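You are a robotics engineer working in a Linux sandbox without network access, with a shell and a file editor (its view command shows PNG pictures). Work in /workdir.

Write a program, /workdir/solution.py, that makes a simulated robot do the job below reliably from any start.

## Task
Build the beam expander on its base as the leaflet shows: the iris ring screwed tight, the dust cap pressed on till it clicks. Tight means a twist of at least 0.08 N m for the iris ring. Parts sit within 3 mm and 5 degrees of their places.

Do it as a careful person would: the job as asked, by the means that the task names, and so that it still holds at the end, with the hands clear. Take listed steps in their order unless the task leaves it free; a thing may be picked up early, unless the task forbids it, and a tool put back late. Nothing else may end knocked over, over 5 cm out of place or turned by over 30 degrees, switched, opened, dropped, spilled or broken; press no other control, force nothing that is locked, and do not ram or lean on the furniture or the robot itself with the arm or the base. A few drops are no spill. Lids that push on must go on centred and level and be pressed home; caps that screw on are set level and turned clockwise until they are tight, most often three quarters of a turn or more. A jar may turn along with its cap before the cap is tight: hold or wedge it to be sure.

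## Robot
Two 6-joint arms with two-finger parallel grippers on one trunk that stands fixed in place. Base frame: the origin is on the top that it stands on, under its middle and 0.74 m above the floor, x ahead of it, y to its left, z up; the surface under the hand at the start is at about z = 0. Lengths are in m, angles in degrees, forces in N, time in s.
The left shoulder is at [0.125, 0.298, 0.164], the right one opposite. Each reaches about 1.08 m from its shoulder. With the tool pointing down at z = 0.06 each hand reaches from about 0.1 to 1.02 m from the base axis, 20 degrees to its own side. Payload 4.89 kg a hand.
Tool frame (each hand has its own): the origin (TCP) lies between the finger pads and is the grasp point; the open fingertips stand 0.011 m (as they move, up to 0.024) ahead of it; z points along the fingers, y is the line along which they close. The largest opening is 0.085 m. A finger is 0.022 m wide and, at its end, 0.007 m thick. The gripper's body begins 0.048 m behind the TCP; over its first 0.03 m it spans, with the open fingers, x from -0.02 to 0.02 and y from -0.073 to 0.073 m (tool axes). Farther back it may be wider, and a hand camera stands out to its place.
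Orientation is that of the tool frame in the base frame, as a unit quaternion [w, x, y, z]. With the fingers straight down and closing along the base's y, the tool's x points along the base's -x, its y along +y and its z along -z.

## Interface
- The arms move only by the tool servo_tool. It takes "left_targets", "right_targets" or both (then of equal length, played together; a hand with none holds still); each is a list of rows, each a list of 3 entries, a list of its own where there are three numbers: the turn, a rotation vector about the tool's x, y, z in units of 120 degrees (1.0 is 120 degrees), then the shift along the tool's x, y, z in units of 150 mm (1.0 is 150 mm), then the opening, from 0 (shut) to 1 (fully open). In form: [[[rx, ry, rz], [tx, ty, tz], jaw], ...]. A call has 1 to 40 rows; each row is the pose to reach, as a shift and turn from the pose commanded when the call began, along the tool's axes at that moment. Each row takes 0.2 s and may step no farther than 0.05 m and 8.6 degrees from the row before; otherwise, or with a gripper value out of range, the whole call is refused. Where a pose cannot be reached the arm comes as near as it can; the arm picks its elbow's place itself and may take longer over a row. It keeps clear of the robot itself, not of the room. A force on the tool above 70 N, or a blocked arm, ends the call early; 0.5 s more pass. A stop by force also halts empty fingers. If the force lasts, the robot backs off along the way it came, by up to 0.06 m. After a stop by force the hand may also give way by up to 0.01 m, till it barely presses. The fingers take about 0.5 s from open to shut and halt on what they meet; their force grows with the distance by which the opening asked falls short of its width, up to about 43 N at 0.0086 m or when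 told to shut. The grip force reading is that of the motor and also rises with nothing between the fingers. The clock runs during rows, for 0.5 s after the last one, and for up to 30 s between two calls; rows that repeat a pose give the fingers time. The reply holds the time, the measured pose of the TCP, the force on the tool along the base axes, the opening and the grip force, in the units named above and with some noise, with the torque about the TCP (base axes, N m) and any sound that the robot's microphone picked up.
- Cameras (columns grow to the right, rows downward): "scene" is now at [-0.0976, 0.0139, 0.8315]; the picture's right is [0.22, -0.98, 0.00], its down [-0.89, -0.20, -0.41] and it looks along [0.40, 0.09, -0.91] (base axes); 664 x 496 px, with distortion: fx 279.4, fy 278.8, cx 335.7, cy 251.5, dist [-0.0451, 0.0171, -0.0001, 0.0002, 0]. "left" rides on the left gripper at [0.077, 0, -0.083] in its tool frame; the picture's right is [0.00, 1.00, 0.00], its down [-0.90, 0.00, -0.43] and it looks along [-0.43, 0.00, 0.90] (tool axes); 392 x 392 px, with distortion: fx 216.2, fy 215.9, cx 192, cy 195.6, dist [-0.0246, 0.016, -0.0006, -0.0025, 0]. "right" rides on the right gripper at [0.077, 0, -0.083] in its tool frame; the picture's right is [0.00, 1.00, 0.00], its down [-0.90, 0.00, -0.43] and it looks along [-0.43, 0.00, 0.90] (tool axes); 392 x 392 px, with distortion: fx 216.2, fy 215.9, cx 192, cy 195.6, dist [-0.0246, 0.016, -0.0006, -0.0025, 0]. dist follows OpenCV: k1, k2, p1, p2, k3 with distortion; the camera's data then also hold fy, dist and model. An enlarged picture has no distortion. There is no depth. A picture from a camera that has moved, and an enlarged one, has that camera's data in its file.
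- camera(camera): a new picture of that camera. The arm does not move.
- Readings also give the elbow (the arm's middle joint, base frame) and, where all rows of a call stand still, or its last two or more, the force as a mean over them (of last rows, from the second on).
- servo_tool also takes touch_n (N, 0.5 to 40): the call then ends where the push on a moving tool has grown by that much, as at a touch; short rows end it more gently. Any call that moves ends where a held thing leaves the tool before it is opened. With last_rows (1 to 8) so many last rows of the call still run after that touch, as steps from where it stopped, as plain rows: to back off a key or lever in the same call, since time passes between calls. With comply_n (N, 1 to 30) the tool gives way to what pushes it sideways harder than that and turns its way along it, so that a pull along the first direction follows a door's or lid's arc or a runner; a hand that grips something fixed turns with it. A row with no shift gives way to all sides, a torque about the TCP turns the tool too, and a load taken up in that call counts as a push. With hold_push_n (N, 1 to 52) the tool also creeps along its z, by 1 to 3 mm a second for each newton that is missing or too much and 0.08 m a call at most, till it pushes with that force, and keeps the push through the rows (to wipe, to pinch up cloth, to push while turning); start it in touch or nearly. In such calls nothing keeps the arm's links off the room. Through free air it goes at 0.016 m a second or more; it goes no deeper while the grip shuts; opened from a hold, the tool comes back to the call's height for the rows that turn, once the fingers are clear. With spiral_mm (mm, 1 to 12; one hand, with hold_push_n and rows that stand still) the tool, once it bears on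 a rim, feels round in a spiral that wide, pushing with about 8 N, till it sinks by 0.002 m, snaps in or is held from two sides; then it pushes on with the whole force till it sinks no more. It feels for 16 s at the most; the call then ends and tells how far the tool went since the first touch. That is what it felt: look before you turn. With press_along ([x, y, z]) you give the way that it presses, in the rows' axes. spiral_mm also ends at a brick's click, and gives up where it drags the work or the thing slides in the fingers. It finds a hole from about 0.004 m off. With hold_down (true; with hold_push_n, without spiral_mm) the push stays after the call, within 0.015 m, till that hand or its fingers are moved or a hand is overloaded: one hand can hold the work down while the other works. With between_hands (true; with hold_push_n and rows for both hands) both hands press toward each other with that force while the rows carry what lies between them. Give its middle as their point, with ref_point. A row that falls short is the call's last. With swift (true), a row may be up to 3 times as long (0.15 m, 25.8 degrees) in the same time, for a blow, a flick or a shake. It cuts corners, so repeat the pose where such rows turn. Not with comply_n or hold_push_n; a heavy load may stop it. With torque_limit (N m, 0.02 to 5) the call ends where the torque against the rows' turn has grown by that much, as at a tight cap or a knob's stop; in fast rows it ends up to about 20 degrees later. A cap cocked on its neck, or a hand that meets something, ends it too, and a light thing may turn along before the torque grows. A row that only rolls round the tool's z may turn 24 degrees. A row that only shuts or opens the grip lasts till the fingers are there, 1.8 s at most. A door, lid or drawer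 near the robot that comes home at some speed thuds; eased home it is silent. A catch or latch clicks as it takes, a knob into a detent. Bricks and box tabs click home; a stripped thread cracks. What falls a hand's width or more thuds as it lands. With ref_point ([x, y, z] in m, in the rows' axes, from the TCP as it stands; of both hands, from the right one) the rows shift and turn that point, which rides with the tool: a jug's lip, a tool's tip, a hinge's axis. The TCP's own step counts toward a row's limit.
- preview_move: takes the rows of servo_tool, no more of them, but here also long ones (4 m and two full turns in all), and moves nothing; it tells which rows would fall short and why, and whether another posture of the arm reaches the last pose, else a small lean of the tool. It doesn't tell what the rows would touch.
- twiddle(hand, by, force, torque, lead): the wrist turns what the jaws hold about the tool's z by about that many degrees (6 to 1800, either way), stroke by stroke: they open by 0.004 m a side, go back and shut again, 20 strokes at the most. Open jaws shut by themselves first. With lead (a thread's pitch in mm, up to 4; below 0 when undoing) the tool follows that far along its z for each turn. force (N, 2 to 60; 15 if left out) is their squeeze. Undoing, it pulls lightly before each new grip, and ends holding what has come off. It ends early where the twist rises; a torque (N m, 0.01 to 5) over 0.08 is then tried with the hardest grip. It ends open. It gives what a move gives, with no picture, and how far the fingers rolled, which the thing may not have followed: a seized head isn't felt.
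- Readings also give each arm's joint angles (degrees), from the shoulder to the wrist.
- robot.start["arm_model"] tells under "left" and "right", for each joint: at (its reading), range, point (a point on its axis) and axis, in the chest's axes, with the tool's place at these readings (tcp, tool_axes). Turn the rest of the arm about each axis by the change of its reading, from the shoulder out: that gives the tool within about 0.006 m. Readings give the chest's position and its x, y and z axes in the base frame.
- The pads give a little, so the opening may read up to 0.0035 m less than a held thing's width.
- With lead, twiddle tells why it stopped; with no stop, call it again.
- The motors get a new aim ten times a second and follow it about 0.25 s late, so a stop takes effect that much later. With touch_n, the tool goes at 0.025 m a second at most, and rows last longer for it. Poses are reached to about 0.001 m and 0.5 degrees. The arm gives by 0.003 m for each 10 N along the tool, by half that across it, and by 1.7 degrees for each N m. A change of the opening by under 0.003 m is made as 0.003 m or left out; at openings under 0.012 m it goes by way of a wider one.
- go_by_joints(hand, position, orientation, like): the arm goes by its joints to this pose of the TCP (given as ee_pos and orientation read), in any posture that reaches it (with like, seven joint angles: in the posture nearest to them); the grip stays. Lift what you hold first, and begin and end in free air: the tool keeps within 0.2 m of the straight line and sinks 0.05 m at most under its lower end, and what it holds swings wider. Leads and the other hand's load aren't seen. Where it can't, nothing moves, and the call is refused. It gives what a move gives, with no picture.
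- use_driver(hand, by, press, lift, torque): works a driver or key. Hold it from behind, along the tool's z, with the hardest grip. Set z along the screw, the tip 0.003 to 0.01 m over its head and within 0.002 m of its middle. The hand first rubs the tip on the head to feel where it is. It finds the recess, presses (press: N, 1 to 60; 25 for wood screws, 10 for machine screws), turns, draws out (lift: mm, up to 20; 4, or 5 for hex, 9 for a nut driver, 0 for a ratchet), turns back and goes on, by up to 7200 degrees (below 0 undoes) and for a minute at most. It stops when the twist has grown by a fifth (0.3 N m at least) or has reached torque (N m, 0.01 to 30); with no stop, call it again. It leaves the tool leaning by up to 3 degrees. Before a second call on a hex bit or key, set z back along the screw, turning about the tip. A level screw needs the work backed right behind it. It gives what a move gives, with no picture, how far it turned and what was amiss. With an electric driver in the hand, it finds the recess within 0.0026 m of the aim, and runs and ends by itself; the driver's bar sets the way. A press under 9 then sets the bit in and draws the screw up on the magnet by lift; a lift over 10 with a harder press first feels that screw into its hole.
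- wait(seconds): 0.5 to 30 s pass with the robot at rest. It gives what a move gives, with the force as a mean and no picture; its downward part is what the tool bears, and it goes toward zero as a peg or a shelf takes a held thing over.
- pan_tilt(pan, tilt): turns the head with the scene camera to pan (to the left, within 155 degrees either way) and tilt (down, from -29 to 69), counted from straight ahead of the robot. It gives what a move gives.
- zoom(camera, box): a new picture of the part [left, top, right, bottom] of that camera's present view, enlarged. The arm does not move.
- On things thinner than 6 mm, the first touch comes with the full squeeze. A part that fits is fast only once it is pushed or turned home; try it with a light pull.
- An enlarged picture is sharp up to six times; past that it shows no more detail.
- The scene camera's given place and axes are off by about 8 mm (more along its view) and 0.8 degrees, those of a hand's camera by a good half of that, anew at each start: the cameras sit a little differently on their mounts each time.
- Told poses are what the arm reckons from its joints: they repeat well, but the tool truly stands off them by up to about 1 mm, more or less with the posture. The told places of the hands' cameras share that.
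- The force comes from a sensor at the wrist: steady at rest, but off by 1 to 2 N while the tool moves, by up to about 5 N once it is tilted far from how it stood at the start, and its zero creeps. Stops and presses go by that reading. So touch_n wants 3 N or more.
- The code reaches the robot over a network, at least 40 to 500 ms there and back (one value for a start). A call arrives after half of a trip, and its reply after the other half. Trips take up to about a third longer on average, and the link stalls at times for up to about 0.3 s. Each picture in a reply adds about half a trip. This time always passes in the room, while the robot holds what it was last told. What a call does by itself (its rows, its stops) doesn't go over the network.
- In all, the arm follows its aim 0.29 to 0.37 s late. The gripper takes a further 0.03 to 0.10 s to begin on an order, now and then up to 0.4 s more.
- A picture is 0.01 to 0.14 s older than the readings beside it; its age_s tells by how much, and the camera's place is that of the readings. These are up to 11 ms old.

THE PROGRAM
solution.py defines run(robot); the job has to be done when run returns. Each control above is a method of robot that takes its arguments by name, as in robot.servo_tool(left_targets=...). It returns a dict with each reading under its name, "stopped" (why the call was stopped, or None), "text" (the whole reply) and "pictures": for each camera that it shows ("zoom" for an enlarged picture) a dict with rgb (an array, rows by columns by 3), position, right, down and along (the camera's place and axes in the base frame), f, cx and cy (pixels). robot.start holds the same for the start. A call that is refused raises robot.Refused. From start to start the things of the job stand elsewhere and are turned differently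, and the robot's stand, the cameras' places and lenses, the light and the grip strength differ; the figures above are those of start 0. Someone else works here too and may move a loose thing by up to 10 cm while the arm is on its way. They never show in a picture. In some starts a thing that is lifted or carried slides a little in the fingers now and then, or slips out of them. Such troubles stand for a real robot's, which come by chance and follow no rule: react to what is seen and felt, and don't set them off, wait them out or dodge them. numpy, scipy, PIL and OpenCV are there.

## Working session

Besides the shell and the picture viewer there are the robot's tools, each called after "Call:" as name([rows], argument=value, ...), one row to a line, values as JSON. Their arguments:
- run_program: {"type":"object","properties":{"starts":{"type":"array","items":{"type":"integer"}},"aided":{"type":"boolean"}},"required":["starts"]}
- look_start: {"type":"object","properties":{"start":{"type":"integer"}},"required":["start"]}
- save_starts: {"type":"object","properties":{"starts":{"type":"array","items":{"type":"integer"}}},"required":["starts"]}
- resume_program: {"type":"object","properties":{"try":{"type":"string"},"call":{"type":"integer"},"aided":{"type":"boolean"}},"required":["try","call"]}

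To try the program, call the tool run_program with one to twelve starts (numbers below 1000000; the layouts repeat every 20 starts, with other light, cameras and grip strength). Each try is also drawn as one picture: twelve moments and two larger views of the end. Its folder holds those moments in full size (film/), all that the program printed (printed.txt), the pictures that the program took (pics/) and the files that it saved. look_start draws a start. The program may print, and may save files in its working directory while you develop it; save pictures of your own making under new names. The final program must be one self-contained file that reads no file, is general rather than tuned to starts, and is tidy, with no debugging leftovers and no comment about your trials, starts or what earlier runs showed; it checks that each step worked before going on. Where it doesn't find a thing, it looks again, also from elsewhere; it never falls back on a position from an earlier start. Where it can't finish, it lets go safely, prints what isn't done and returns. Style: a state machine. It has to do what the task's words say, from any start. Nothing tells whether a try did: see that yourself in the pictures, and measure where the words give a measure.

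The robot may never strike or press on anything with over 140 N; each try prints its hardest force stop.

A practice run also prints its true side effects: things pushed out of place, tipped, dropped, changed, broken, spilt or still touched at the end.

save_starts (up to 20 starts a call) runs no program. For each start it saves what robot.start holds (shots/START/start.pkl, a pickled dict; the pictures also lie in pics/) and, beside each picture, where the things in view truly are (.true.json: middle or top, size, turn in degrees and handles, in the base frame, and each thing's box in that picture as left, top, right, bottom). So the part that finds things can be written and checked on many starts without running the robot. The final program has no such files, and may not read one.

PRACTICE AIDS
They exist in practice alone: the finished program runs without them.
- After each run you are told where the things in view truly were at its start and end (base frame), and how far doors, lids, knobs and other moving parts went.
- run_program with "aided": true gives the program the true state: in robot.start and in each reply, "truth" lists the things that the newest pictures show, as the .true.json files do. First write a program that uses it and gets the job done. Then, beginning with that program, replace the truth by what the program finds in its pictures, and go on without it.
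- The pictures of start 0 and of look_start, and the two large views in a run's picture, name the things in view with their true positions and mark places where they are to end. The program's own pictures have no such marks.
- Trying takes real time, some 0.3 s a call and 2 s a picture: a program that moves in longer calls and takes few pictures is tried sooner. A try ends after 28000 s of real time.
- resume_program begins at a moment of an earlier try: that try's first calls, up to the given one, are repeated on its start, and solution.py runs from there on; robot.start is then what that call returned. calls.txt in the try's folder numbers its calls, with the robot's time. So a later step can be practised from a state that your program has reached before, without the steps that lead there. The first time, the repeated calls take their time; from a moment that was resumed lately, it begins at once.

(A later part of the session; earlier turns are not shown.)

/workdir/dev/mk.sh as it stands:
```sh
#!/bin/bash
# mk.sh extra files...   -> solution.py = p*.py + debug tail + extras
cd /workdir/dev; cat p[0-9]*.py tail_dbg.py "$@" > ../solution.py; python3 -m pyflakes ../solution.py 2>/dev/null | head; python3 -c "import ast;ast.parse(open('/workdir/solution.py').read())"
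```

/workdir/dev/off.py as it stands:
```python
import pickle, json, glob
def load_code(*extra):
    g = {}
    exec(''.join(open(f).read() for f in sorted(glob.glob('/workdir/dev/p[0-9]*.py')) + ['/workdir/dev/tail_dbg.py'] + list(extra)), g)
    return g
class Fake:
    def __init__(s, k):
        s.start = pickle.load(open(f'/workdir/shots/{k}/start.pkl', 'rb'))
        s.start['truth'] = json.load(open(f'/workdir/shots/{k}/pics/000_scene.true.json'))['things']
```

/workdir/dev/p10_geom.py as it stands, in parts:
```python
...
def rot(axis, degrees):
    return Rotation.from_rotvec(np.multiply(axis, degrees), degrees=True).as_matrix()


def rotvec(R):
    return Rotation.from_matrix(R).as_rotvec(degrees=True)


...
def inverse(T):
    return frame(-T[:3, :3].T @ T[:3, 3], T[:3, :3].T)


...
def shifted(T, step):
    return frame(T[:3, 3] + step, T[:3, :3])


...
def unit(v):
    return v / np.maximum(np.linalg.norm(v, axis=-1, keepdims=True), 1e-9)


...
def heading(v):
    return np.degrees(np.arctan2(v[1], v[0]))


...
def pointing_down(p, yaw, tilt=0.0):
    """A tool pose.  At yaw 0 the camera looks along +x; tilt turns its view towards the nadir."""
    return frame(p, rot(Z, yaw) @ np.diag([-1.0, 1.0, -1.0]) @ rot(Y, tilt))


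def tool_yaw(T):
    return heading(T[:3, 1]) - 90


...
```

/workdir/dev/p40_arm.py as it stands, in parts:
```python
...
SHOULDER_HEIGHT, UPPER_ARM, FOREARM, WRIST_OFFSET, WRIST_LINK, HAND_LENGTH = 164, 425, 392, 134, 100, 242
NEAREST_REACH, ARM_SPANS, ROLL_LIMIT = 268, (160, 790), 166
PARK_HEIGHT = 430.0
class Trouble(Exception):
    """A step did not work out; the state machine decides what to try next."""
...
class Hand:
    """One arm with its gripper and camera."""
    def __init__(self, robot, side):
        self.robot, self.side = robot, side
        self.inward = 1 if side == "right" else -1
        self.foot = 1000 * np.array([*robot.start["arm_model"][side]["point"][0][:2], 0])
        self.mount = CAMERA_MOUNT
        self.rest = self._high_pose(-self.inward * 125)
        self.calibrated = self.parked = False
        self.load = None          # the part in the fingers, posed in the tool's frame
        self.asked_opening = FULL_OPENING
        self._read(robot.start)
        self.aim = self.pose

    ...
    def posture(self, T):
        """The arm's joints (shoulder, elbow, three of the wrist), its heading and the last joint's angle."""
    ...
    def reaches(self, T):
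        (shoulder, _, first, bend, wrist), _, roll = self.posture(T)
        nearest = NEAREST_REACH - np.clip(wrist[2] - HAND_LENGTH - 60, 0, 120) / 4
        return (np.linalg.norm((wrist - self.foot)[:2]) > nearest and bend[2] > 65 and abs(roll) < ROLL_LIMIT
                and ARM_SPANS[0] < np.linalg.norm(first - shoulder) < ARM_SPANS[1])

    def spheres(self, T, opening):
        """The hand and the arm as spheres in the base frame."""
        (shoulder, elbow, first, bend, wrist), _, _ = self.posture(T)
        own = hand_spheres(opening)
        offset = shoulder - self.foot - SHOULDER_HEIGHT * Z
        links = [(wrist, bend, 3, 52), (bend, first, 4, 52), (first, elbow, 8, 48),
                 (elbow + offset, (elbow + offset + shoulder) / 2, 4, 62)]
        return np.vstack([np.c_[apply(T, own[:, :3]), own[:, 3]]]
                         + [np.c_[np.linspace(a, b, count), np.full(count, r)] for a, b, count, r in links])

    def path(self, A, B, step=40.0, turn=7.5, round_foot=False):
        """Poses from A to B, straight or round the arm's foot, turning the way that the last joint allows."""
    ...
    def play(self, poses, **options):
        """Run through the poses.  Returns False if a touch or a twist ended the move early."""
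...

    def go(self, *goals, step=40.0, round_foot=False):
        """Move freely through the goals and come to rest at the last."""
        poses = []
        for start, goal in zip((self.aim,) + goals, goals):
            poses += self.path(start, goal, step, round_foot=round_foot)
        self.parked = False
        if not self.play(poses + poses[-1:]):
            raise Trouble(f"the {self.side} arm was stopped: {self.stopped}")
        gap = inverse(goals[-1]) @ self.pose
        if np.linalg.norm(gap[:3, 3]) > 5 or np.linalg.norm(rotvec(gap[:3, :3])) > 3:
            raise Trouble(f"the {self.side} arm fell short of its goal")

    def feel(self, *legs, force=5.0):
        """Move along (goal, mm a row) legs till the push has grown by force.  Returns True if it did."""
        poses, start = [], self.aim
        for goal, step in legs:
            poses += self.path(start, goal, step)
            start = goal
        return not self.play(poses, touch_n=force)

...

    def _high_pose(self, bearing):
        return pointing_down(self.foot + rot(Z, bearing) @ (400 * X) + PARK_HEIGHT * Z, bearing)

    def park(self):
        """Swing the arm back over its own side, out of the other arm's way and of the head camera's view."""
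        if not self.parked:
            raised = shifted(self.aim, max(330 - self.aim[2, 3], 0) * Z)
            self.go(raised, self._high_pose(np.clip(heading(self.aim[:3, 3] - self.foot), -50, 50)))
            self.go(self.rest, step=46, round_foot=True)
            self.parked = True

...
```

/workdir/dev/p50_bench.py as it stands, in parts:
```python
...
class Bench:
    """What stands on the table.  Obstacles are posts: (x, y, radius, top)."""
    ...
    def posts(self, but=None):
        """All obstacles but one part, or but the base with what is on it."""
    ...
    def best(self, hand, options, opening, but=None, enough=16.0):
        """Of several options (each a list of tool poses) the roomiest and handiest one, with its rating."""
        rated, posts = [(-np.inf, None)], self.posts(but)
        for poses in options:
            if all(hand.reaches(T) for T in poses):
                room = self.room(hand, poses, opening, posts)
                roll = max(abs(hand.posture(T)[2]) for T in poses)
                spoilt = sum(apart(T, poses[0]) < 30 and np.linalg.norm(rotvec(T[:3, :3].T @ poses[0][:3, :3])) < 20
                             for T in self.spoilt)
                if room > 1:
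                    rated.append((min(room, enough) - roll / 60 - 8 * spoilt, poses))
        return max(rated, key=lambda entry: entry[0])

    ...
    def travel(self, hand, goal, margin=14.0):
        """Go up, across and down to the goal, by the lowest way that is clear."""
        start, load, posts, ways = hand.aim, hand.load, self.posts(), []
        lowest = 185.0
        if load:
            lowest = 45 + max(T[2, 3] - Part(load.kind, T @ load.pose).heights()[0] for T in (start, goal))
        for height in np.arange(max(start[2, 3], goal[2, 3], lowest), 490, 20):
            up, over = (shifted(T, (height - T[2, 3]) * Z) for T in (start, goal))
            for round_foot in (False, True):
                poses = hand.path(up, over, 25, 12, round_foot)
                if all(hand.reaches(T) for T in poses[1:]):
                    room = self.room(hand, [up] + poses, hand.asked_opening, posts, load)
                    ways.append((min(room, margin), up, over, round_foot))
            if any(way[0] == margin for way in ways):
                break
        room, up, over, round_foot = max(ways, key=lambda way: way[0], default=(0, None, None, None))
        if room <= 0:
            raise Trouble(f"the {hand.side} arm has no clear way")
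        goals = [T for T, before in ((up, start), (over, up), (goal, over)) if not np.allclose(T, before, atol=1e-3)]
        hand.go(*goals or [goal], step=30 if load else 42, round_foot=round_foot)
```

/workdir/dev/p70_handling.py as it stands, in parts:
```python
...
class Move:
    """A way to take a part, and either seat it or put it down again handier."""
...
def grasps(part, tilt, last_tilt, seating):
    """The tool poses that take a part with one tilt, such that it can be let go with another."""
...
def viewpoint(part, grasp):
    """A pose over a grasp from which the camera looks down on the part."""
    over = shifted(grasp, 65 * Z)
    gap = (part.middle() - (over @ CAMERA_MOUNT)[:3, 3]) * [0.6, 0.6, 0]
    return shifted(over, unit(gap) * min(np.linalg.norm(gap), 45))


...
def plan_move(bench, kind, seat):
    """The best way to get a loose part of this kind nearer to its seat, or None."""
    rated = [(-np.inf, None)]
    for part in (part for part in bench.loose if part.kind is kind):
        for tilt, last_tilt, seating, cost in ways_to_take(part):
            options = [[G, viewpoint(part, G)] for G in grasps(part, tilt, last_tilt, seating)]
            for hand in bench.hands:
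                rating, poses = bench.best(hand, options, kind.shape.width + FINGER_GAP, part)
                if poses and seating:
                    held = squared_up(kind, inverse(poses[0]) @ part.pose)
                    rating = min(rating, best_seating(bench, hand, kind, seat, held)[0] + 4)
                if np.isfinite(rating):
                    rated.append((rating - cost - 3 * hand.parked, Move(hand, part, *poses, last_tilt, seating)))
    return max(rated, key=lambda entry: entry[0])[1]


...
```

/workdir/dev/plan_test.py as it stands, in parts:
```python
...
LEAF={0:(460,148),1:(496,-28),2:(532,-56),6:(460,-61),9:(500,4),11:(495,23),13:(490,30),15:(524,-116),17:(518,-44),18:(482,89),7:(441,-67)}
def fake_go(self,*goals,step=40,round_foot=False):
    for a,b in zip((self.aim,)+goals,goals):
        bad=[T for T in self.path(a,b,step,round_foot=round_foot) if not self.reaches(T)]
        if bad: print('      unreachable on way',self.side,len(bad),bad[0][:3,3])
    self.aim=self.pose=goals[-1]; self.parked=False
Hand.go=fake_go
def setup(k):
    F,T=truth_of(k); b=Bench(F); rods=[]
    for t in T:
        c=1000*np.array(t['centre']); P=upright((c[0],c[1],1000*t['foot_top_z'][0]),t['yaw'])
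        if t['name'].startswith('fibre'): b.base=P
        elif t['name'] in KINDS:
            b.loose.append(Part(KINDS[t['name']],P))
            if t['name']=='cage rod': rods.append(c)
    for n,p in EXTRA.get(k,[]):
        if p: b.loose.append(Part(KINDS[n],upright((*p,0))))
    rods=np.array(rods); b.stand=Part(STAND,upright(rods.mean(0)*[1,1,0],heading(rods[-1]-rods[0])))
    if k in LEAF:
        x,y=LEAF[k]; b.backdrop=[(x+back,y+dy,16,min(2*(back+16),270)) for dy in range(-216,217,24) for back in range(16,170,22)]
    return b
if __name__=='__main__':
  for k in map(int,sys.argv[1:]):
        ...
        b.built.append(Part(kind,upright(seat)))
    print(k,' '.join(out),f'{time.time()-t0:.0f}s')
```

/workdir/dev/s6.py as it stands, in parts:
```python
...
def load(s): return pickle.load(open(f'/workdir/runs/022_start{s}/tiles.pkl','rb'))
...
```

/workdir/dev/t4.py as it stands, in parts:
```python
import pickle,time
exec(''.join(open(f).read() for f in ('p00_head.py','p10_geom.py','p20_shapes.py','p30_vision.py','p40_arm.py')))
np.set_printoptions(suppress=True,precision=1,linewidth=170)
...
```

```bash
cd /workdir/dev
python3 - <<'EOF'
s=open('p50_bench.py').read()
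a=s.index('        for height in np.arange(max(start[2, 3]')
s=s[:a]+'''        margin = min(margin, self.room(hand, [start, goal], hand.asked_opening, posts, load) - 1)
        for height in np.arange(max(start[2, 3], goal[2, 3], lowest), 490, 20):
            up, over = hand.raised(start, height), hand.raised(goal, height)
            for round_foot in (False, True):
                across = hand.path(up, over, 25, 12, round_foot)
                if all(hand.reaches(T) for T in across[1:]):
                    poses = hand.path(start, up, 25) + across + hand.path(over, goal, 25)
                    ways.append((min(self.room(hand, poses, hand.asked_opening, posts, load), margin), up, over, round_foot))
            if any(way[0] == margin for way in ways):
                break
        room, up, over, round_foot = max(ways, key=lambda way: way[0], default=(-np.inf, None, None, None))
        if room < min(margin, 2):
            raise Trouble(f"the {hand.side} arm has no clear way")
        legs = [(T, T is over and round_foot) for T, before in ((up, start), (over, up), (goal, over))
                if T is goal or not np.allclose(T, before, atol=1e-3)]
        hand.follow(legs, step=30 if load else 42)
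'''
s=s.replace('''                roll = max(abs(hand.posture(T)[2]) for T in poses)
''','''                strain = max(hand.strain(T) for T in poses)
''').replace('- roll / 60 -','- strain -')
open('p50_bench.py','w').write(s)
s=open('p40_arm.py').read()
s=s.replace('(160, 790)','(160, 795)')
s=s.replace('''    def spheres(self, T, opening):''','''    def strain(self, T):
        """How awkward a pose is: near the end of the last joint's range, or of the arm's reach."""
        (shoulder, _, first, _, _), _, roll = self.posture(T)
        return abs(roll) / 60 + max(np.linalg.norm(first - shoulder) - 700, 0) / 20

    def raised(self, T, height):
        """The pose taken up to a height, and as far towards the arm's foot as it must be to stay in reach."""
        out = unit((T[:3, 3] - HAND_LENGTH * T[:3, 2] - self.foot) * [1, 1, 0])
        poses = [shifted(T, (height - T[2, 3]) * Z - back * out) for back in range(0, 200, 15)]
        return next(filter(self.reaches, poses), poses[0])

    def spheres(self, T, opening):''')
a=s.index('    def go(self'); b=s.index('    def feel(')
s=s[:a]+'''    def follow(self, legs, step):
        """Move freely along (goal, whether round the foot) legs and come to rest at the last goal."""
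        poses, start = [], self.aim
        for goal, round_foot in legs:
            poses += self.path(start, goal, step, round_foot=round_foot)
            start = goal
        self.parked = False
        if not self.play(poses + [goal]):
            raise Trouble(f"the {self.side} arm was stopped: {self.stopped}")
        gap = inverse(goal) @ self.pose
        if np.linalg.norm(gap[:3, 3]) > 5 or np.linalg.norm(rotvec(gap[:3, :3])) > 3:
            raise Trouble(f"the {self.side} arm fell short of its goal")

    def go(self, goal, step=40.0):
        self.follow([(goal, False)], step)

'''+s[b:]
a=s.index('            raised = shifted(self.aim, max(330')
s=s[:a]+'''            front = self._high_pose(np.clip(heading(self.aim[:3, 3] - self.foot), -50, 50))
            up = self.raised(self.aim, max(self.aim[2, 3], 330))
            self.follow([(up, False), (front, False), (self.rest, True)], 44)
            self.parked = True

    def unpark(self):
        if self.parked:
            self.follow([(self._high_pose(self.inward * 35), True)], 44)
'''
open('p40_arm.py','w').write(s)
s=open('plan_test.py').read()
a=s.index('def fake_go'); b=s.index('def setup')
s=s[:a]+'''def fake_go(self,legs,step):
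    for b,rf in legs:
        bad=[T for T in self.path(self.aim,b,step,round_foot=rf) if not self.reaches(T)]
        if bad: print('      unreachable on way',self.side,len(bad),bad[0][:3,3],self.aim[:3,3],b[:3,3])
        self.aim=self.pose=b
    self.parked=False
Hand.follow=fake_go
'''+s[b:]
open('plan_test.py','w').write(s)
EOF
./mk.sh; (python3 plan_test.py 0 1 2 3 4 5 6 7 8 9 > /tmp/a.txt 2>&1 & python3 plan_test.py 10 11 12 13 14 15 16 17 18 19 > /tmp/b.txt 2>&1; wait); cat /tmp/a.txt /tmp/b.txt | sed -E 's/cage:/r:/g; s#[a-z ]+:([lr])(0|43)/(1[5-9]|[2-9][0-9])/(1[0-9]|[7-9])#\1#g'
```

```text
0llllllllrrrrlll 10s
1rrrrrrr TROUBLE gold waveplate cell the left arm has no clear way TROUBLElll TROUBLErr 10s
2lllllllllll shor:l0/11/15lll 11s
3rrrrr r:r20/75/9rrrllllll 8s
4 gree:r35/24 RELAY[ 399. -147.]rrrrrrrllll shor:l0/7/15lll 8s
5llllllllrrrrrrr 8s
6 - TROUBLErrrrrlrrrrlll 10s
7rrrrrrr -r blue:r20/19 RELAY[332. -51.]rrrr TROUBLEl 11s
8lllllllllll TROUBLErrr 8s
9rrrrrrrrrrrrrll 11s
10rrrrrrrrr blue:r20/51 RELAY[337. -69.]rrrrrr 8s
11rrrrrrrrrrlll TROUBLEr 10s
12lllll r:l20/75/9lllllllll 8s
13rrrrrrrrrllrrrr 10s
14rrrrrrrrrrrrrll 8s
15rrrrrrrr long:r20/68 RELAY[274. -57.]rrrrrrr 10s
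16rrrrrrr TROUBLElllllll 8s
17 gree:l20/21 RELAY[244.  41.]llllllllllll silv:l35/45 RELAY[206.  51.]lll 12s
18rrrrrrrr long:r0/14/16lllrr dust:r35/13 RELAY[ 323. -117.]r 12s
19lllllllrrrrrrr dust:r0/7/16 8s
```

```bash
cd /workdir/dev
cat > pt2.py <<'EOF'
from plan_test import *
_t=Bench.travel
def travel(self,hand,goal,margin=14.):
    try: _t(self,hand,goal,margin)
    except Trouble:
        start=hand.aim; posts=self.posts()
        print('FAIL',hand.side,'load',bool(hand.load),start[:3,3],tool_yaw(start).round(),hand.posture(start)[2].round(),'->',goal[:3,3],tool_yaw(goal).round(),hand.posture(goal)[2].round(), 'room',self.room(hand,[start],hand.asked_opening,posts,hand.load).round(),self.room(hand,[goal],hand.asked_opening,posts,hand.load).round())
        for h in (185,265,345,425):
            if h<start[2,3]-80: continue
            h=max(h,start[2,3],goal[2,3])
            up,over=hand.raised(start,h),hand.raised(goal,h)
            print('  ',round(h),up[:3,3],over[:3,3],[(''.join('.x'[not hand.reaches(T)] for T in hand.path(up,over,25,12,rf)),[int(self.room(hand,P,hand.asked_opening,posts,hand.load)) for P in (hand.path(start,up,25),hand.path(up,over,25,12,rf),hand.path(over,goal,25))]) for rf in (False,True)])
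        raise
Bench.travel=travel
exec(open('plan_test.py').read().split("if __name__=='__main__':")[1].replace('\n  for','\nif 1:\n  for',1).replace("print(k,' '.join(out),f'{time.time()-t0:.0f}s')","pass"))
EOF
python3 pt2.py 1 6 7 8
```

```text
FAIL left load False [387.66 190.57 430.  ] -35.0 20.0 -> [ 161.86 -286.72   98.55] -68.0 -3.0 room 81.0 18.0
   430 [387.66 190.57 430.  ] [ 159.72 -271.88  430.  ] [('.......................', [80, -16, -29]), ('.....................................', [80, -16, -29])]
FAIL left load False [387.66 190.57 430.  ] -35.0 20.0 -> [ 265.51 -358.26  110.67] 57.0 -123.0 room 81.0 37.0
   430 [387.66 190.57 430.  ] [ 238.7  -256.74  430.  ] [('.....................', [80, -11, -7]), ('..................................', [80, -11, -7])]
FAIL right load False [ 387.66 -190.57  430.  ] 35.0 -20.0 -> [179.36 280.02  90.06] 78.0 -9.0 room 81.0 39.0
   430 [ 387.66 -190.57  430.  ] [176.83 265.23 430.  ] [('.......................', [80, -7, -18]), ('....................................', [80, -7, -18])]
FAIL right load False [ 387.66 -190.57  430.  ] 35.0 -20.0 -> [105.12 262.85  93.67] 77.0 -2.0 room 81.0 19.0
   430 [ 387.66 -190.57  430.  ] [105.12 262.85 430.  ] [('........................', [80, -10, -10]), ('......................................', [80, -10, -10])]
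FAIL left load False [387.66 190.57 430.  ] -35.0 20.0 -> [ 200.13 -308.73   92.34] -62.0 -7.0 room 81.0 19.0
   430 [387.66 190.57 430.  ] [ 191.63 -264.54  430.  ] [('......................', [80, 0, -18]), ('....................................', [80, 0, -18])]
FAIL right load False [ 387.66 -190.57  430.  ] 35.0 -20.0 -> [189.86 278.72  93.67] 68.0 1.0 room 81.0 39.0
   430 [ 387.66 -190.57  430.  ] [187.12 263.98 430.  ] [('......................', [80, 0, -13]), ('....................................', [80, 0, -13])]
```

```bash
cd /workdir/dev
python3 - <<'EOF'
s=open('p50_bench.py').read()
s=s.replace('np.arange(max(start[2, 3], goal[2, 3], lowest), 490, 20)','np.arange(max(goal[2, 3], lowest), 490, 20)')
s=s.replace('up, over = hand.raised(start, height), hand.raised(goal, height)','up, over = hand.raised(start, max(height, start[2, 3])), hand.raised(goal, height)')
open('p50_bench.py','w').write(s)
EOF
./mk.sh; (python3 plan_test.py 0 1 2 3 4 5 6 7 8 9 > /tmp/a.txt 2>&1 & python3 plan_test.py 10 11 12 13 14 15 16 17 18 19 > /tmp/b.txt 2>&1; wait); cat /tmp/a.txt /tmp/b.txt | sed -E 's/cage:/r:/g; s#[a-z ]+:([lr])(0|43)/(1[5-9]|[2-9][0-9])/(1[0-9]|[7-9])#\1#g'
```

```text
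0llllllllrrrrlll 11s
1rrrrrrrl TROUBLE long lens tube the left arm has no clear way TROUBLE blue cage plate the left arm has no clear way TROUBLE purple lens cell the left arm has no clear way TROUBLErrr 15s
2lllllllllll shor:l0/11/15lll 13s
3rrrrr r:r20/75/9rrrllllll 9s
4 gree:r35/24 RELAY[ 399. -147.]rrrrrrrllll shor:l0/7/15lll 9s
5llllllllrrrrrrr 8s
6 -rrrrrrlrrr shor:r35/15 RELAY[199.  68.]rlll 11s
7rrrrrrr -r blue:r20/19 RELAY[332. -51.]rrrrll 11s
8lllllllllllrrrr 8s
9rrrrrrrrrrrrrll 12s
10rrrrrrrrr blue:r20/51 RELAY[337. -69.]rrrrrr 9s
11rrrrrrrrrrlll TROUBLEr 11s
12lllll r:l20/75/9lllllllll 9s
13rrrrrrrrrllrrrr 12s
14rrrrrrrrrrrrrll 9s
15rrrrrrrr long:r20/68 RELAY[274. -57.]rrrrrrr 11s
16rrrrrrrllllllll 9s
17 gree:l20/21 RELAY[244.  41.]llllllllllll silv:l35/45 RELAY[206.  51.]lll 13s
18rrrrrrrr long:r0/14/16lllrr dust:r35/13 RELAY[ 323. -117.]r 13s
19lllllllrrrrrrr dust:r0/7/16 9s
```

```bash
cd /workdir/dev; python3 pt2.py 1 11 | cut -c1-260 | head -20
```

```text
FAIL left load True [ 241.   -396.     90.67] 57.0 -125.0 -> [198.15   6.97 206.67] -66.0 12.0 room -3.0 14.0
   207 [ 241.   -396.    206.67] [198.15   6.97 206.67] [('...................', [-28, -24, 14]), ('......................', [-28, -24, 14])]
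   265 [ 234.5  -366.71  265.  ] [198.15   6.97 265.  ] [('..................', [-36, -28, 14]), ('.....................', [-36, -29, 14])]
   345 [ 224.76 -322.78  345.  ] [198.15   6.97 345.  ] [('................', [-26, -22, 14]), ('...................', [-26, -22, 14])]
   425 [ 211.77 -264.2   425.  ] [198.15   6.97 425.  ] [('.............', [-25, -22, 14]), ('................', [-25, -22, 14])]
FAIL left load False [ 241.   -396.     90.67] 57.0 -125.0 -> [374.8  -15.91  90.06] -18.0 -22.0 room -3.0 60.0
   185 [ 241. -396.  185.] [374.8  -15.91 185.  ] [('...................', [-23, -16, 59]), ('............................', [-23, -18, 59])]
   265 [ 234.5  -366.71  265.  ] [374.8  -15.91 265.  ] [('..................', [-36, -28, 59]), ('..........................', [-36, -31, 59])]
   345 [ 224.76 -322.78  345.  ] [374.8  -15.91 345.  ] [('................', [-26, -19, 59]), ('........................', [-26, -20, 59])]
   425 [ 211.77 -264.2   425.  ] [374.8  -15.91 425.  ] [('..............', [-25, -21, 59]), ('....................', [-25, -22, 59])]
FAIL left load False [ 241.   -396.     90.67] 57.0 -125.0 -> [ 339.45 -204.41   95.55] -54.0 -1.0 room -3.0 66.0
   185 [ 241. -396.  185.] [ 339.45 -204.41  185.  ] [('............', [-23, -17, 65]), ('...............', [-23, -18, 65])]
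   265 [ 234.5  -366.71  265.  ] [ 339.45 -204.41  265.  ] [('............', [-36, -29, 65]), ('..............', [-36, -30, 65])]
   345 [ 224.76 -322.78  345.  ] [ 339.45 -204.41  345.  ] [('............', [-26, -20, 65]), ('............', [-26, -20, 65])]
   425 [ 211.77 -264.2   425.  ] [ 339.45 -204.41  425.  ] [('............', [-25, -23, 65]), ('............', [-25, -23, 65])]
FAIL left load False [ 241.   -396.     90.67] 57.0 -125.0 -> [ 367.52 -114.96   93.67] -49.0 1.0 room -3.0 61.0
   185 [ 241. -396.  185.] [ 367.52 -114.96  185.  ] [('...............', [-23, -16, 61]), ('.....................', [-23, -18, 61])]
   265 [ 234.5  -366.71  265.  ] [ 367.52 -114.96  265.  ] [('..............', [-36, -28, 61]), ('....................', [-36, -31, 61])]
   345 [ 224.76 -322.78  345.  ] [ 367.52 -114.96  345.  ] [('.............', [-26, -19, 61]), ('.................', [-26, -20, 61])]
   425 [ 211.77 -264.2   425.  ] [ 367.52 -114.96  425.  ] [('...........', [-25, -21, 61]), ('..............', [-25, -22, 61])]
```

```bash
cd /workdir/dev
python3 - <<'EOF'
import pickle
st=pickle.load(open('/workdir/shots/0/start.pkl','rb')); print({s:(st['arm_model'][s]['range'],st['arm_model'][s]['at']) for s in ('left','right')})
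s=open('p40_arm.py').read()
s=s.replace('self.rest = self._high_pose(-self.inward * 125)','self.rest = self._high_pose(-self.inward * 145, 540)')
s=s.replace('''    def _high_pose(self, bearing):
        return pointing_down(self.foot + rot(Z, bearing) @ (400 * X) + PARK_HEIGHT * Z, bearing)
''','''    def _high_pose(self, bearing, reach=400):
        return pointing_down(self.foot + rot(Z, bearing) @ (reach * X) + PARK_HEIGHT * Z, bearing)
''')
s=s.replace('''            self.follow([(up, False), (front, False), (self.rest, True)], 44)''','''            behind = self._high_pose(-self.inward * 130)
            self.follow([(up, False), (front, False), (behind, True), (self.rest, False)], 44)''')
s=s.replace('''            self.follow([(self._high_pose(self.inward * 35), True)], 44)''','''            self.follow([(self._high_pose(-self.inward * 130), False), (self._high_pose(self.inward * 35), True)], 44)''')
open('p40_arm.py','w').write(s)
s=open('p70_handling.py').read()
s=s.replace('''            options = [[G, viewpoint(part, G)] for G in grasps(part, tilt, last_tilt, seating)]
            for hand in bench.hands:
''','''            for hand in bench.hands:
                options = [[G, viewpoint(part, G), hand.raised(G, 220)]
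                           for G in grasps(part, tilt, last_tilt, seating) if hand.reaches(G)]
''').replace('Move(hand, part, *poses, last_tilt','Move(hand, part, *poses[:2], last_tilt')
open('p70_handling.py','w').write(s)
EOF
./mk.sh; (python3 plan_test.py 0 1 2 3 4 5 6 7 8 9 > /tmp/a.txt 2>&1 & python3 plan_test.py 10 11 12 13 14 15 16 17 18 19 > /tmp/b.txt 2>&1; wait); cat /tmp/a.txt /tmp/b.txt | sed -E 's/cage:/r:/g; s#[a-z ]+:([lr])(0|43)/(1[5-9]|[2-9][0-9])/(1[0-9]|[7-9])#\1#g'
```

```text
{'left': ([[-170.0, 170.0], [-95.0, 112.0], [0.0, 0.0], [2.0, 164.0], [-66.0, 273.0], [-170.0, 170.0], [-175.0, 175.0]], [-27.98, -21.03, 0.0, 113.7, 92.72, 90.05, -27.99]), 'right': ([[-170.0, 170.0], [-95.0, 112.0], [0.0, 0.0], [2.0, 164.0], [-66.0, 273.0], [-170.0, 170.0], [-175.0, 175.0]], [32.25, 12.49, 0.0, 90.22, 102.7, 90.02, 32.27])}
0llllllllrrrrlll 14s
1rrrrrrrlllllrrr 14s
2lllllllllll shor:l0/11/15lll 14s
3rrrrr r:r20/75/9rrrllllll 11s
4 gree:r35/24 RELAY[ 399. -147.]rrrrrrrllll shor:l0/7/15lll 12s
5llllllllrrrrrrr 11s
6 -rrrrrrlrrr shor:r35/15 RELAY[199.  68.]rlll 15s
7rrrrrrr -r blue:r20/19 RELAY[332. -51.]rrrrll 16s
8lllllllllllrrrr 12s
9rrrrrrrrrrrrrll 16s
10rrrrrrrrr blue:r20/51 RELAY[337. -69.]rrrrrr 12s
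11rrrrrrlllllll iris:r35/42 RELAY[352. -84.]rr 15s
12lllll r:l20/75/9lllllllll 11s
13rrrrrrrrrllrrrr 13s
14rrrrrrrrrrrrrll 11s
15rrrrrrrr long:r20/68 RELAY[274. -57.]rrrrrrr 15s
16rrrrrrlllllllll 12s
17 gree:l20/21 RELAY[244.  41.]llllllllllllrrr 17s
18rrrrrrrr long:r0/14/16lllrr dust:r35/13 RELAY[ 323. -117.]r 17s
19lllllllrrrrrrr dust:r0/7/16 12s
```

Call:
run_program(starts=[18], aided=true)

```text
start 18: the program ran to its end; ended at 558 s after 358 calls; force stops 0; side effects: none; picture: runs/024_start18/film.png
truly, at the start (base frame, m): fibre port base middle [0.28, 0.045, 0.027], turned -20.0 degrees; cage rod middle [0.371, 0.257, 0.067], turned -86.0 degrees; cage rod middle [0.373, 0.223, 0.067], turned -86.0 degrees; cage rod middle [0.376, 0.189, 0.067], turned -86.0 degrees; cage rod middle [0.378, 0.156, 0.067], turned -86.0 degrees; green lens cell middle [0.298, -0.24, 0.007], turned -107.0 degrees; red cage plate middle [0.399, -0.074, 0.006], turned 105.0 degrees; gold waveplate cell middle [0.226, -0.156, 0.007], turned -147.0 degrees; long lens tube middle [0.532, -0.21, 0.015], turned 79.0 degrees; blue cage plate middle [0.214, -0.268, 0.006], turned 14.0 degrees; purple lens cell middle [0.326, -0.16, 0.007], turned 30.0 degrees; short lens tube middle [0.301, 0.174, 0.008], turned -66.0 degrees; silver end plate middle [0.174, 0.205, 0.01], turned -124.0 degrees; iris ring middle [0.385, -0.268, 0.011], turned -80.0 degrees; dust cap middle [0.112, 0.009, 0.007], turned 3.0 degrees; expander leaflet middle [0.578, 0.089, 0.133], turned -91.0 degrees
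truly, at the end (base frame, m): fibre port base middle [0.28, 0.045, 0.027], turned -20.0 degrees; cage rod middle [0.223, -0.124, 0.003], turned -34.0 degrees; cage rod middle [0.261, 0.036, 0.089], turned -125.0 degrees; cage rod middle [0.299, 0.054, 0.089], turned -110.0 degrees; cage rod middle [0.271, 0.064, 0.089], turned -155.0 degrees; green lens cell middle [0.28, 0.045, 0.056], turned -67.0 degrees; short lens tube middle [0.283, 0.416, 0.008], turned -109.0 degrees; red cage plate middle [0.399, -0.074, 0.006], turned 105.0 degrees; gold waveplate cell middle [0.226, -0.156, 0.007], turned -147.0 degrees; long lens tube middle [0.532, -0.21, 0.015], turned 79.0 degrees; blue cage plate middle [0.214, -0.268, 0.006], turned 14.0 degrees; purple lens cell middle [0.326, -0.16, 0.007], turned 30.0 degrees; short lens tube middle [0.28, 0.045, 0.062], turned -146.0 degrees; silver end plate middle [0.174, 0.205, 0.01], turned -124.0 degrees; iris ring middle [0.385, -0.268, 0.011], turned -80.0 degrees; dust cap middle [0.112, 0.009, 0.007], turned 3.0 degrees
INSERT: the cage rod does not go in
PICK: the cage rod is not where it was
SEARCH: the cage rod is nowhere to be seen
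SEARCH: the cage rod is nowhere to be seen
SEARCH: the cage rod is nowhere to be seen
SEARCH: the cage rod is nowhere to be seen
SEARCH: the cage rod is nowhere to be seen
SEARCH: the cage rod is nowhere to be seen
SEARCH: the cage rod is nowhere to be seen
SEARCH: the cage rod is nowhere to be seen
SEARCH: the cage rod is nowhere to be seen
not done: cage rod
not done: red cage plate
not done: gold waveplate cell
not done: long lens tube
not done: blue cage plate
not done: purple lens cell
not done: short lens tube
not done: silver end plate
not done: iris ring
not done: dust cap
calls 358 looks 91
```

```bash
cd /workdir && ls dev && wc -l dev/p*.py && cat dev/mk.sh && ls runs/024_start18 | head -80
```

```text
dbg.py
e1.py
e2.py
e3.py
e4.py
e5.py
lib0.py
meas0.py
mk.sh
mont.py
off.py
old
p00_head.py
p10_geom.py
p20_shapes.py
p30_vision.py
p35_kit.py
p36_survey.py
p40_arm.py
p50_bench.py
p60_calib.py
p70_handling.py
p80_machine.py
plan_test.py
pt2.py
s1.py
s2.py
s3.py
s4.py
s5.py
s6.py
t1.py
t10.py
t11.py
t2.py
t3.py
t4.py
t5.py
t6.py
t7.py
t8.py
t9.py
tail_dbg.py
x1.py
x2.py
x3.py
x4.py
x5.py
x6.py
x7.py
   16 dev/p00_head.py
   93 dev/p10_geom.py
  195 dev/p20_shapes.py
  181 dev/p30_vision.py
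   79 dev/p35_kit.py
  123 dev/p36_survey.py
  229 dev/p40_arm.py
  177 dev/p50_bench.py
   59 dev/p60_calib.py
  186 dev/p70_handling.py
  235 dev/p80_machine.py
   50 dev/plan_test.py
   15 dev/pt2.py
 1638 total
#!/bin/bash
# mk.sh extra files...   -> solution.py = p*.py + debug tail + extras
cd /workdir/dev; cat p[0-9]*.py tail_dbg.py "$@" > ../solution.py; python3 -m pyflakes ../solution.py 2>/dev/null | head; python3 -c "import ast;ast.parse(open('/workdir/solution.py').read())"
calls.txt
film
film.png
log.pkl
over0.jpg
over1.jpg
over2.jpg
over3.jpg
pics
printed.txt
solution.py
state0.pkl
state107.pkl
state113.pkl
state116.pkl
state118.pkl
state126.pkl
state132.pkl
state142.pkl
state144.pkl
state152.pkl
state158.pkl
state162.pkl
state164.pkl
state172.pkl
state178.pkl
state220.pkl
state221.pkl
state227.pkl
state229.pkl
state230.pkl
state246.pkl
state260.pkl
state274.pkl
state288.pkl
state302.pkl
state316.pkl
state330.pkl
state344.pkl
state358.pkl
state63.pkl
state71.pkl
state76.pkl
state79.pkl
state81.pkl
state89.pkl
state94.pkl
state97.pkl
state99.pkl
trace.txt
```

```bash
cd /workdir/dev && cat p00_head.py p10_geom.py p20_shapes.py
```

```text
"""Build the beam expander that the leaflet shows.

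Lengths are in mm and angles in degrees; poses are 4x4 matrices in the base frame.
The head camera finds the parts roughly.  Each hand camera is calibrated on the base,
and then measures, by fitting the parts' edges, a part on the table, the same part
in the fingers and the place where it goes.  Touch tells when a part is home.
"""
from collections import Counter
from dataclasses import dataclass
from enum import Enum, auto

import cv2
import numpy as np
from scipy import ndimage
from scipy.optimize import least_squares
from scipy.spatial.transform import Rotation


# ---------------------------------------------------------------- geometry

X, Y, Z = np.eye(3)


def rot(axis, degrees):
    return Rotation.from_rotvec(np.multiply(axis, degrees), degrees=True).as_matrix()


def rotvec(R):
    return Rotation.from_matrix(R).as_rotvec(degrees=True)


def frame(p=(0, 0, 0), R=np.eye(3)):
    T = np.eye(4)
    T[:3, :3], T[:3, 3] = R, p
    return T


def upright(p, yaw=0.0):
    return frame(p, rot(Z, yaw))


def inverse(T):
    return frame(-T[:3, :3].T @ T[:3, 3], T[:3, :3].T)


def apply(T, points):
    return np.asarray(points, float) @ T[:3, :3].T + T[:3, 3]


def shifted(T, step):
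    return frame(T[:3, 3] + step, T[:3, :3])


def turned(T, R, pivot):
    """T turned by R about a point, both given in the base frame."""
    return frame(pivot - R @ pivot, R) @ T


def nudged(T, twist):
    """T moved along, then turned about its own axes."""
    return T @ frame(twist[:3], rot(twist[3:], 1))


def unit(v):
    return v / np.maximum(np.linalg.norm(v, axis=-1, keepdims=True), 1e-9)


def wrap(angle, period=360.0):
    return (angle + period / 2) % period - period / 2


def heading(v):
    return np.degrees(np.arctan2(v[1], v[0]))


def yaw_of(T):
    return heading(T[:3, 0])


def lean_of(T):
    return np.degrees(np.arccos(np.clip(T[2, 2], -1, 1)))


def apart(A, B):
    """Level distance between two poses."""
    return np.linalg.norm(A[:2, 3] - B[:2, 3])


def turn_onto(a, b):
    """The smallest rotation that takes direction a to direction b."""
    return Rotation.align_vectors([b], [a])[0].as_matrix()


def pointing_down(p, yaw, tilt=0.0):
    """A tool pose.  At yaw 0 the camera looks along +x; tilt turns its view towards the nadir."""
    return frame(p, rot(Z, yaw) @ np.diag([-1.0, 1.0, -1.0]) @ rot(Y, tilt))


def tool_yaw(T):
    return heading(T[:3, 1]) - 90


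def tool_tilt(T):
    return np.degrees(np.arctan2(T[2, 0], -T[2, 2]))


def facing(point, spot, yaw, tilt=0.0):
    """The tool pose that has the point at a spot of the tool's frame."""
    return pointing_down(point, yaw, tilt) @ frame(-np.array(spot, float))


# ---------------------------------------------------------------- part shapes

class Shape:
    """A part as solids less bores, with its edges.  It stands on z = 0, centred on the z axis."""

    def __init__(self, width, height, depth=None):
        self.width, self.height, self.depth = width, height, depth or width
        self.solids, self.bores, self.walls = [], [], []
        self.points, self.tangents, self.hull = np.zeros((3, 0, 3))

    def _edge(self, points, tangents):
        self.points = np.vstack([self.points, points])
        self.tangents = np.vstack([self.tangents, np.broadcast_to(tangents, points.shape)])

    def _line(self, a, b):
        count = int(np.linalg.norm(b - a) / 1.5)
        self._edge(a + np.outer((np.arange(count) + 0.5) / count, b - a), unit(b - a))

    def turned(self, profile, at=(0, 0), bore=False, edges=None):
        """Add or bore out a body of revolution; profile lists (z, radius), edges those that show."""
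        zs, rs = np.array(profile, float).T

        def inside(P):
            return np.hypot(P[..., 0] - at[0], P[..., 1] - at[1]) < np.interp(P[..., 2], zs, rs, 0, 0)

        (self.bores if bore else self.solids).append(inside)
        for k, (z, r) in enumerate(profile):
            a = np.linspace(0, 2 * np.pi, int(np.clip(4 * r, 28, 80)), endpoint=False)
            radial = np.c_[np.cos(a), np.sin(a), 0 * a]
            self.hull = np.vstack([self.hull, radial * r + [*at, z]])
            if edges is None or k in edges:
                self._edge(radial * r + [*at, z], np.cross(Z, radial))
        if not bore:
            self.walls += [(np.array(at, float), r0, z0, z1)
                           for (z0, r0), (z1, r1) in zip(profile, profile[1:]) if r0 == r1]
        return self

    def boxed(self, half_x, half_y, corner, z0, z1):
        """Add a block with bevelled corners."""
        def inside(P):
            x, y = half_x - np.abs(P[..., 0]), half_y - np.abs(P[..., 1])
            return (np.minimum(x, y) > 0) & (x + y > corner) & (P[..., 2] > z0) & (P[..., 2] < z1)

        self.solids.append(inside)
        sides = [[[s * half_x, t * (half_y - corner), 0] for t in (-1, 1)] for s in (-1, 1)]
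        sides += [[[t * (half_x - corner), s * half_y, 0] for t in (-1, 1)] for s in (-1, 1)]
        for ends in np.array(sides, float):
            self.hull = np.vstack([self.hull, ends + z0 * Z, ends + z1 * Z])
            for z in (z0, z1):
                self._line(*(ends + z * Z))
            for end in ends:
                self._line(end + z0 * Z, end + z1 * Z)
        return self

    def inside(self, P):
        found = np.any([solid(P) for solid in self.solids], axis=0)
        if self.bores and found.any():
            found[found] = ~np.any([bore(P[found]) for bore in self.bores], axis=0)
        return found

    def hides(self, points, eye):
        """Which points, given like eye in this shape's frame, the shape hides from eye."""
        rays = unit(eye - points)
        low = np.array([-self.width / 2, -self.depth / 2, 0])
        with np.errstate(divide="ignore", invalid="ignore"):
            ends = np.array([low - points, self.height * Z - low - points]) / rays
        near, far = np.maximum(ends.min(0).max(1), 0.35), ends.max(0).min(1)
        hit = far > near
        steps = near[hit, None] + (far - near)[hit, None] * np.linspace(0, 1, 40) ** 1.5
        hit[hit] = self.inside(points[hit, None] + steps[..., None] * rays[hit, None]).any(1)
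        return hit

    def outline(self, eye):
        """Points and tangents of the edges, and of the round walls' outlines, that eye sees."""
        points, tangents = [self.points], [self.tangents]
        for at, r, z0, z1 in self.walls:
            away = np.linalg.norm(eye[:2] - at)
            if away > 1.2 * r:
                zs = np.linspace(z0, z1, int(np.clip((z1 - z0) / 1.5, 2, 40)) + 2)[1:-1]
                for side in (-1, 1):
                    a = np.radians(heading(eye[:2] - at)) + side * np.arccos(r / away)
                    points.append(np.outer(zs, Z) + [*(at + r * np.array([np.cos(a), np.sin(a)])), 0])
                    tangents.append(np.tile(Z, (len(zs), 1)))
        points, tangents = np.vstack(points), np.vstack(tangents)
        seen = ~self.hides(points, eye)
        return points[seen], tangents[seen]


class Assembly:
    """Several shapes, each at its pose, taken as one."""

    def __init__(self, members):
        self.members = members
        self.height = max(T[2, 3] + shape.height for shape, T in members)

    def hides(self, points, eye, but=None):
        hidden = np.zeros(len(points), bool)
        for k, (shape, T) in enumerate(self.members):
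            if k != but:
                hidden[~hidden] = shape.hides(apply(inverse(T), points[~hidden]), apply(inverse(T), eye))
        return hidden

    def outline(self, eye):
        pieces = []
        for k, (shape, T) in enumerate(self.members):
            points, tangents = shape.outline(apply(inverse(T), eye))
            points = apply(T, points)
            seen = ~self.hides(points, eye, but=k)
            pieces.append((points[seen], tangents[seen] @ T[:3, :3].T))
        return tuple(np.concatenate(column) for column in zip(*pieces))


def block(width, depth, height):
    shape = Shape(width, height, depth)
    shape.solids.append(lambda P: np.ones(P.shape[:-1], bool))
    return shape


def fingertip(opening):
    """How far the fingertips stand ahead of the TCP."""
    return np.sqrt(57.5 ** 2 - (opening / 2 - 5.5) ** 2) - 33


def fingers(opening):
    """What the fingers hide from the hand's camera, in the tool's frame."""
    tip, members = fingertip(opening), []
    for side in (-1, 1):
        for width, inner, outer, start, end in ((23, -0.4, 7.5, 38, -0.5), (16, 7, 14, 38, 5), (32, 0, 40, 60, 37)):
            members.append((block(width, outer - inner, start - end),
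                            frame((0, side * (opening + inner + outer) / 2, tip - start))))
    return Assembly(members)


ROD_HOLES = [(15, 15), (-15, 15), (-15, -15), (15, -15)]
FIBRE_TIP = (37, 0, 33)
BASE_POSTS = [(0, 56, 12), (0, 28, 54), (24, 12, 45), (38, 7, 40)]     # x, radius, top
STAND_HOLES = [(-51, 0), (-17, 0), (17, 0), (51, 0)]


def stand_shape():
    shape = Shape(136, 26, 36).boxed(68, 18, 2, 0, 25.95)
    for at in STAND_HOLES:
        shape.turned([(4, 3.9), (26, 3.9)], at, bore=True, edges=[1])
    return shape


def base_shape():
    shape = Shape(110, 54).turned([(0, 55), (12, 55)], edges=[]).boxed(20.25, 20.25, 2, 12, 53.95)
    shape.walls = []
    for at in ROD_HOLES:
        shape.turned([(26, 3.13), (53.3, 3.13), (54, 3.85)], at, bore=True, edges=[1, 2])
    return shape.turned([(49, 12.85), (53.2, 12.85), (54, 13.65)], bore=True)


def plate_shape(end_plate):
    shape = Shape(40.6, 19.7 if end_plate else 12.7).boxed(20.22, 20.22, 1.25, 0, 12.65)
    for at in ROD_HOLES:
        shape.turned([(0, 3.13), (12, 3.13), (12.7, 3.85)], at, bore=True, edges=[1, 2])
    if end_plate:
        shape.turned([(12.6, 12.87), (19.1, 12.87), (19.7, 12.27)], edges=[1, 2])
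        return shape.turned([(0, 9.85), (19.7, 9.85)], bore=True)
    return shape.turned([(0, 10), (7.6, 10), (7.6, 12.85), (12, 12.85), (12.7, 13.55)], bore=True, edges=[1, 3, 4])


def cell_shape():
    shape = Shape(25.4, 14).turned([(0, 12), (0.7, 12.7), (13.2, 12.7), (14, 11.9)], edges=[1, 2, 3])
    return shape.turned([(11, 9.45), (14, 9.45)], bore=True, edges=[1])


def tube_shape(height):
    shape = Shape(30.5, height).turned([(0, 15), (0.25, 15.24), (height - 0.3, 15.24), (height, 14.94)], edges=[1, 2])
    return shape.turned([(0, 13.6), (0.6, 13), (height - 0.6, 13), (height, 13.6)], bore=True, edges=[1, 2, 3])


def iris_shape():
    shape = Shape(34, 21).turned([(0, 16.6), (14, 16.6)], edges=[])
    shape.walls = []
    shape.turned([(14, 13), (20, 13), (21, 12)])
    return shape.turned([(0, 3.7), (19.3, 3.7), (19.3, 10.4), (21, 10.4)], bore=True, edges=[1, 3])


def cap_shape():
    return Shape(31.6, 13).turned([(0, 15.5), (0.3, 15.8), (12, 15.8), (13, 14.8)], edges=[1, 2, 3])


def rod_shape(low=0.0, high=125.0):
    """A rod, or the stretch of it between two heights."""
    profile = [(z, r) for z, r in [(0, 2.1), (0.9, 3), (124.1, 3), (125, 2.1)] if low <= z <= high]
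    profile = [(low, 3)] * (low > 0) + profile + [(high, 3)] * (high < 125)
    return Shape(6, high).turned(profile, edges=[i for i, (z, _) in enumerate(profile) if z in (0.9, 124.1, 125)])


ROD_FOOT, ROD_HEAD = rod_shape(high=4), rod_shape(low=119)
```

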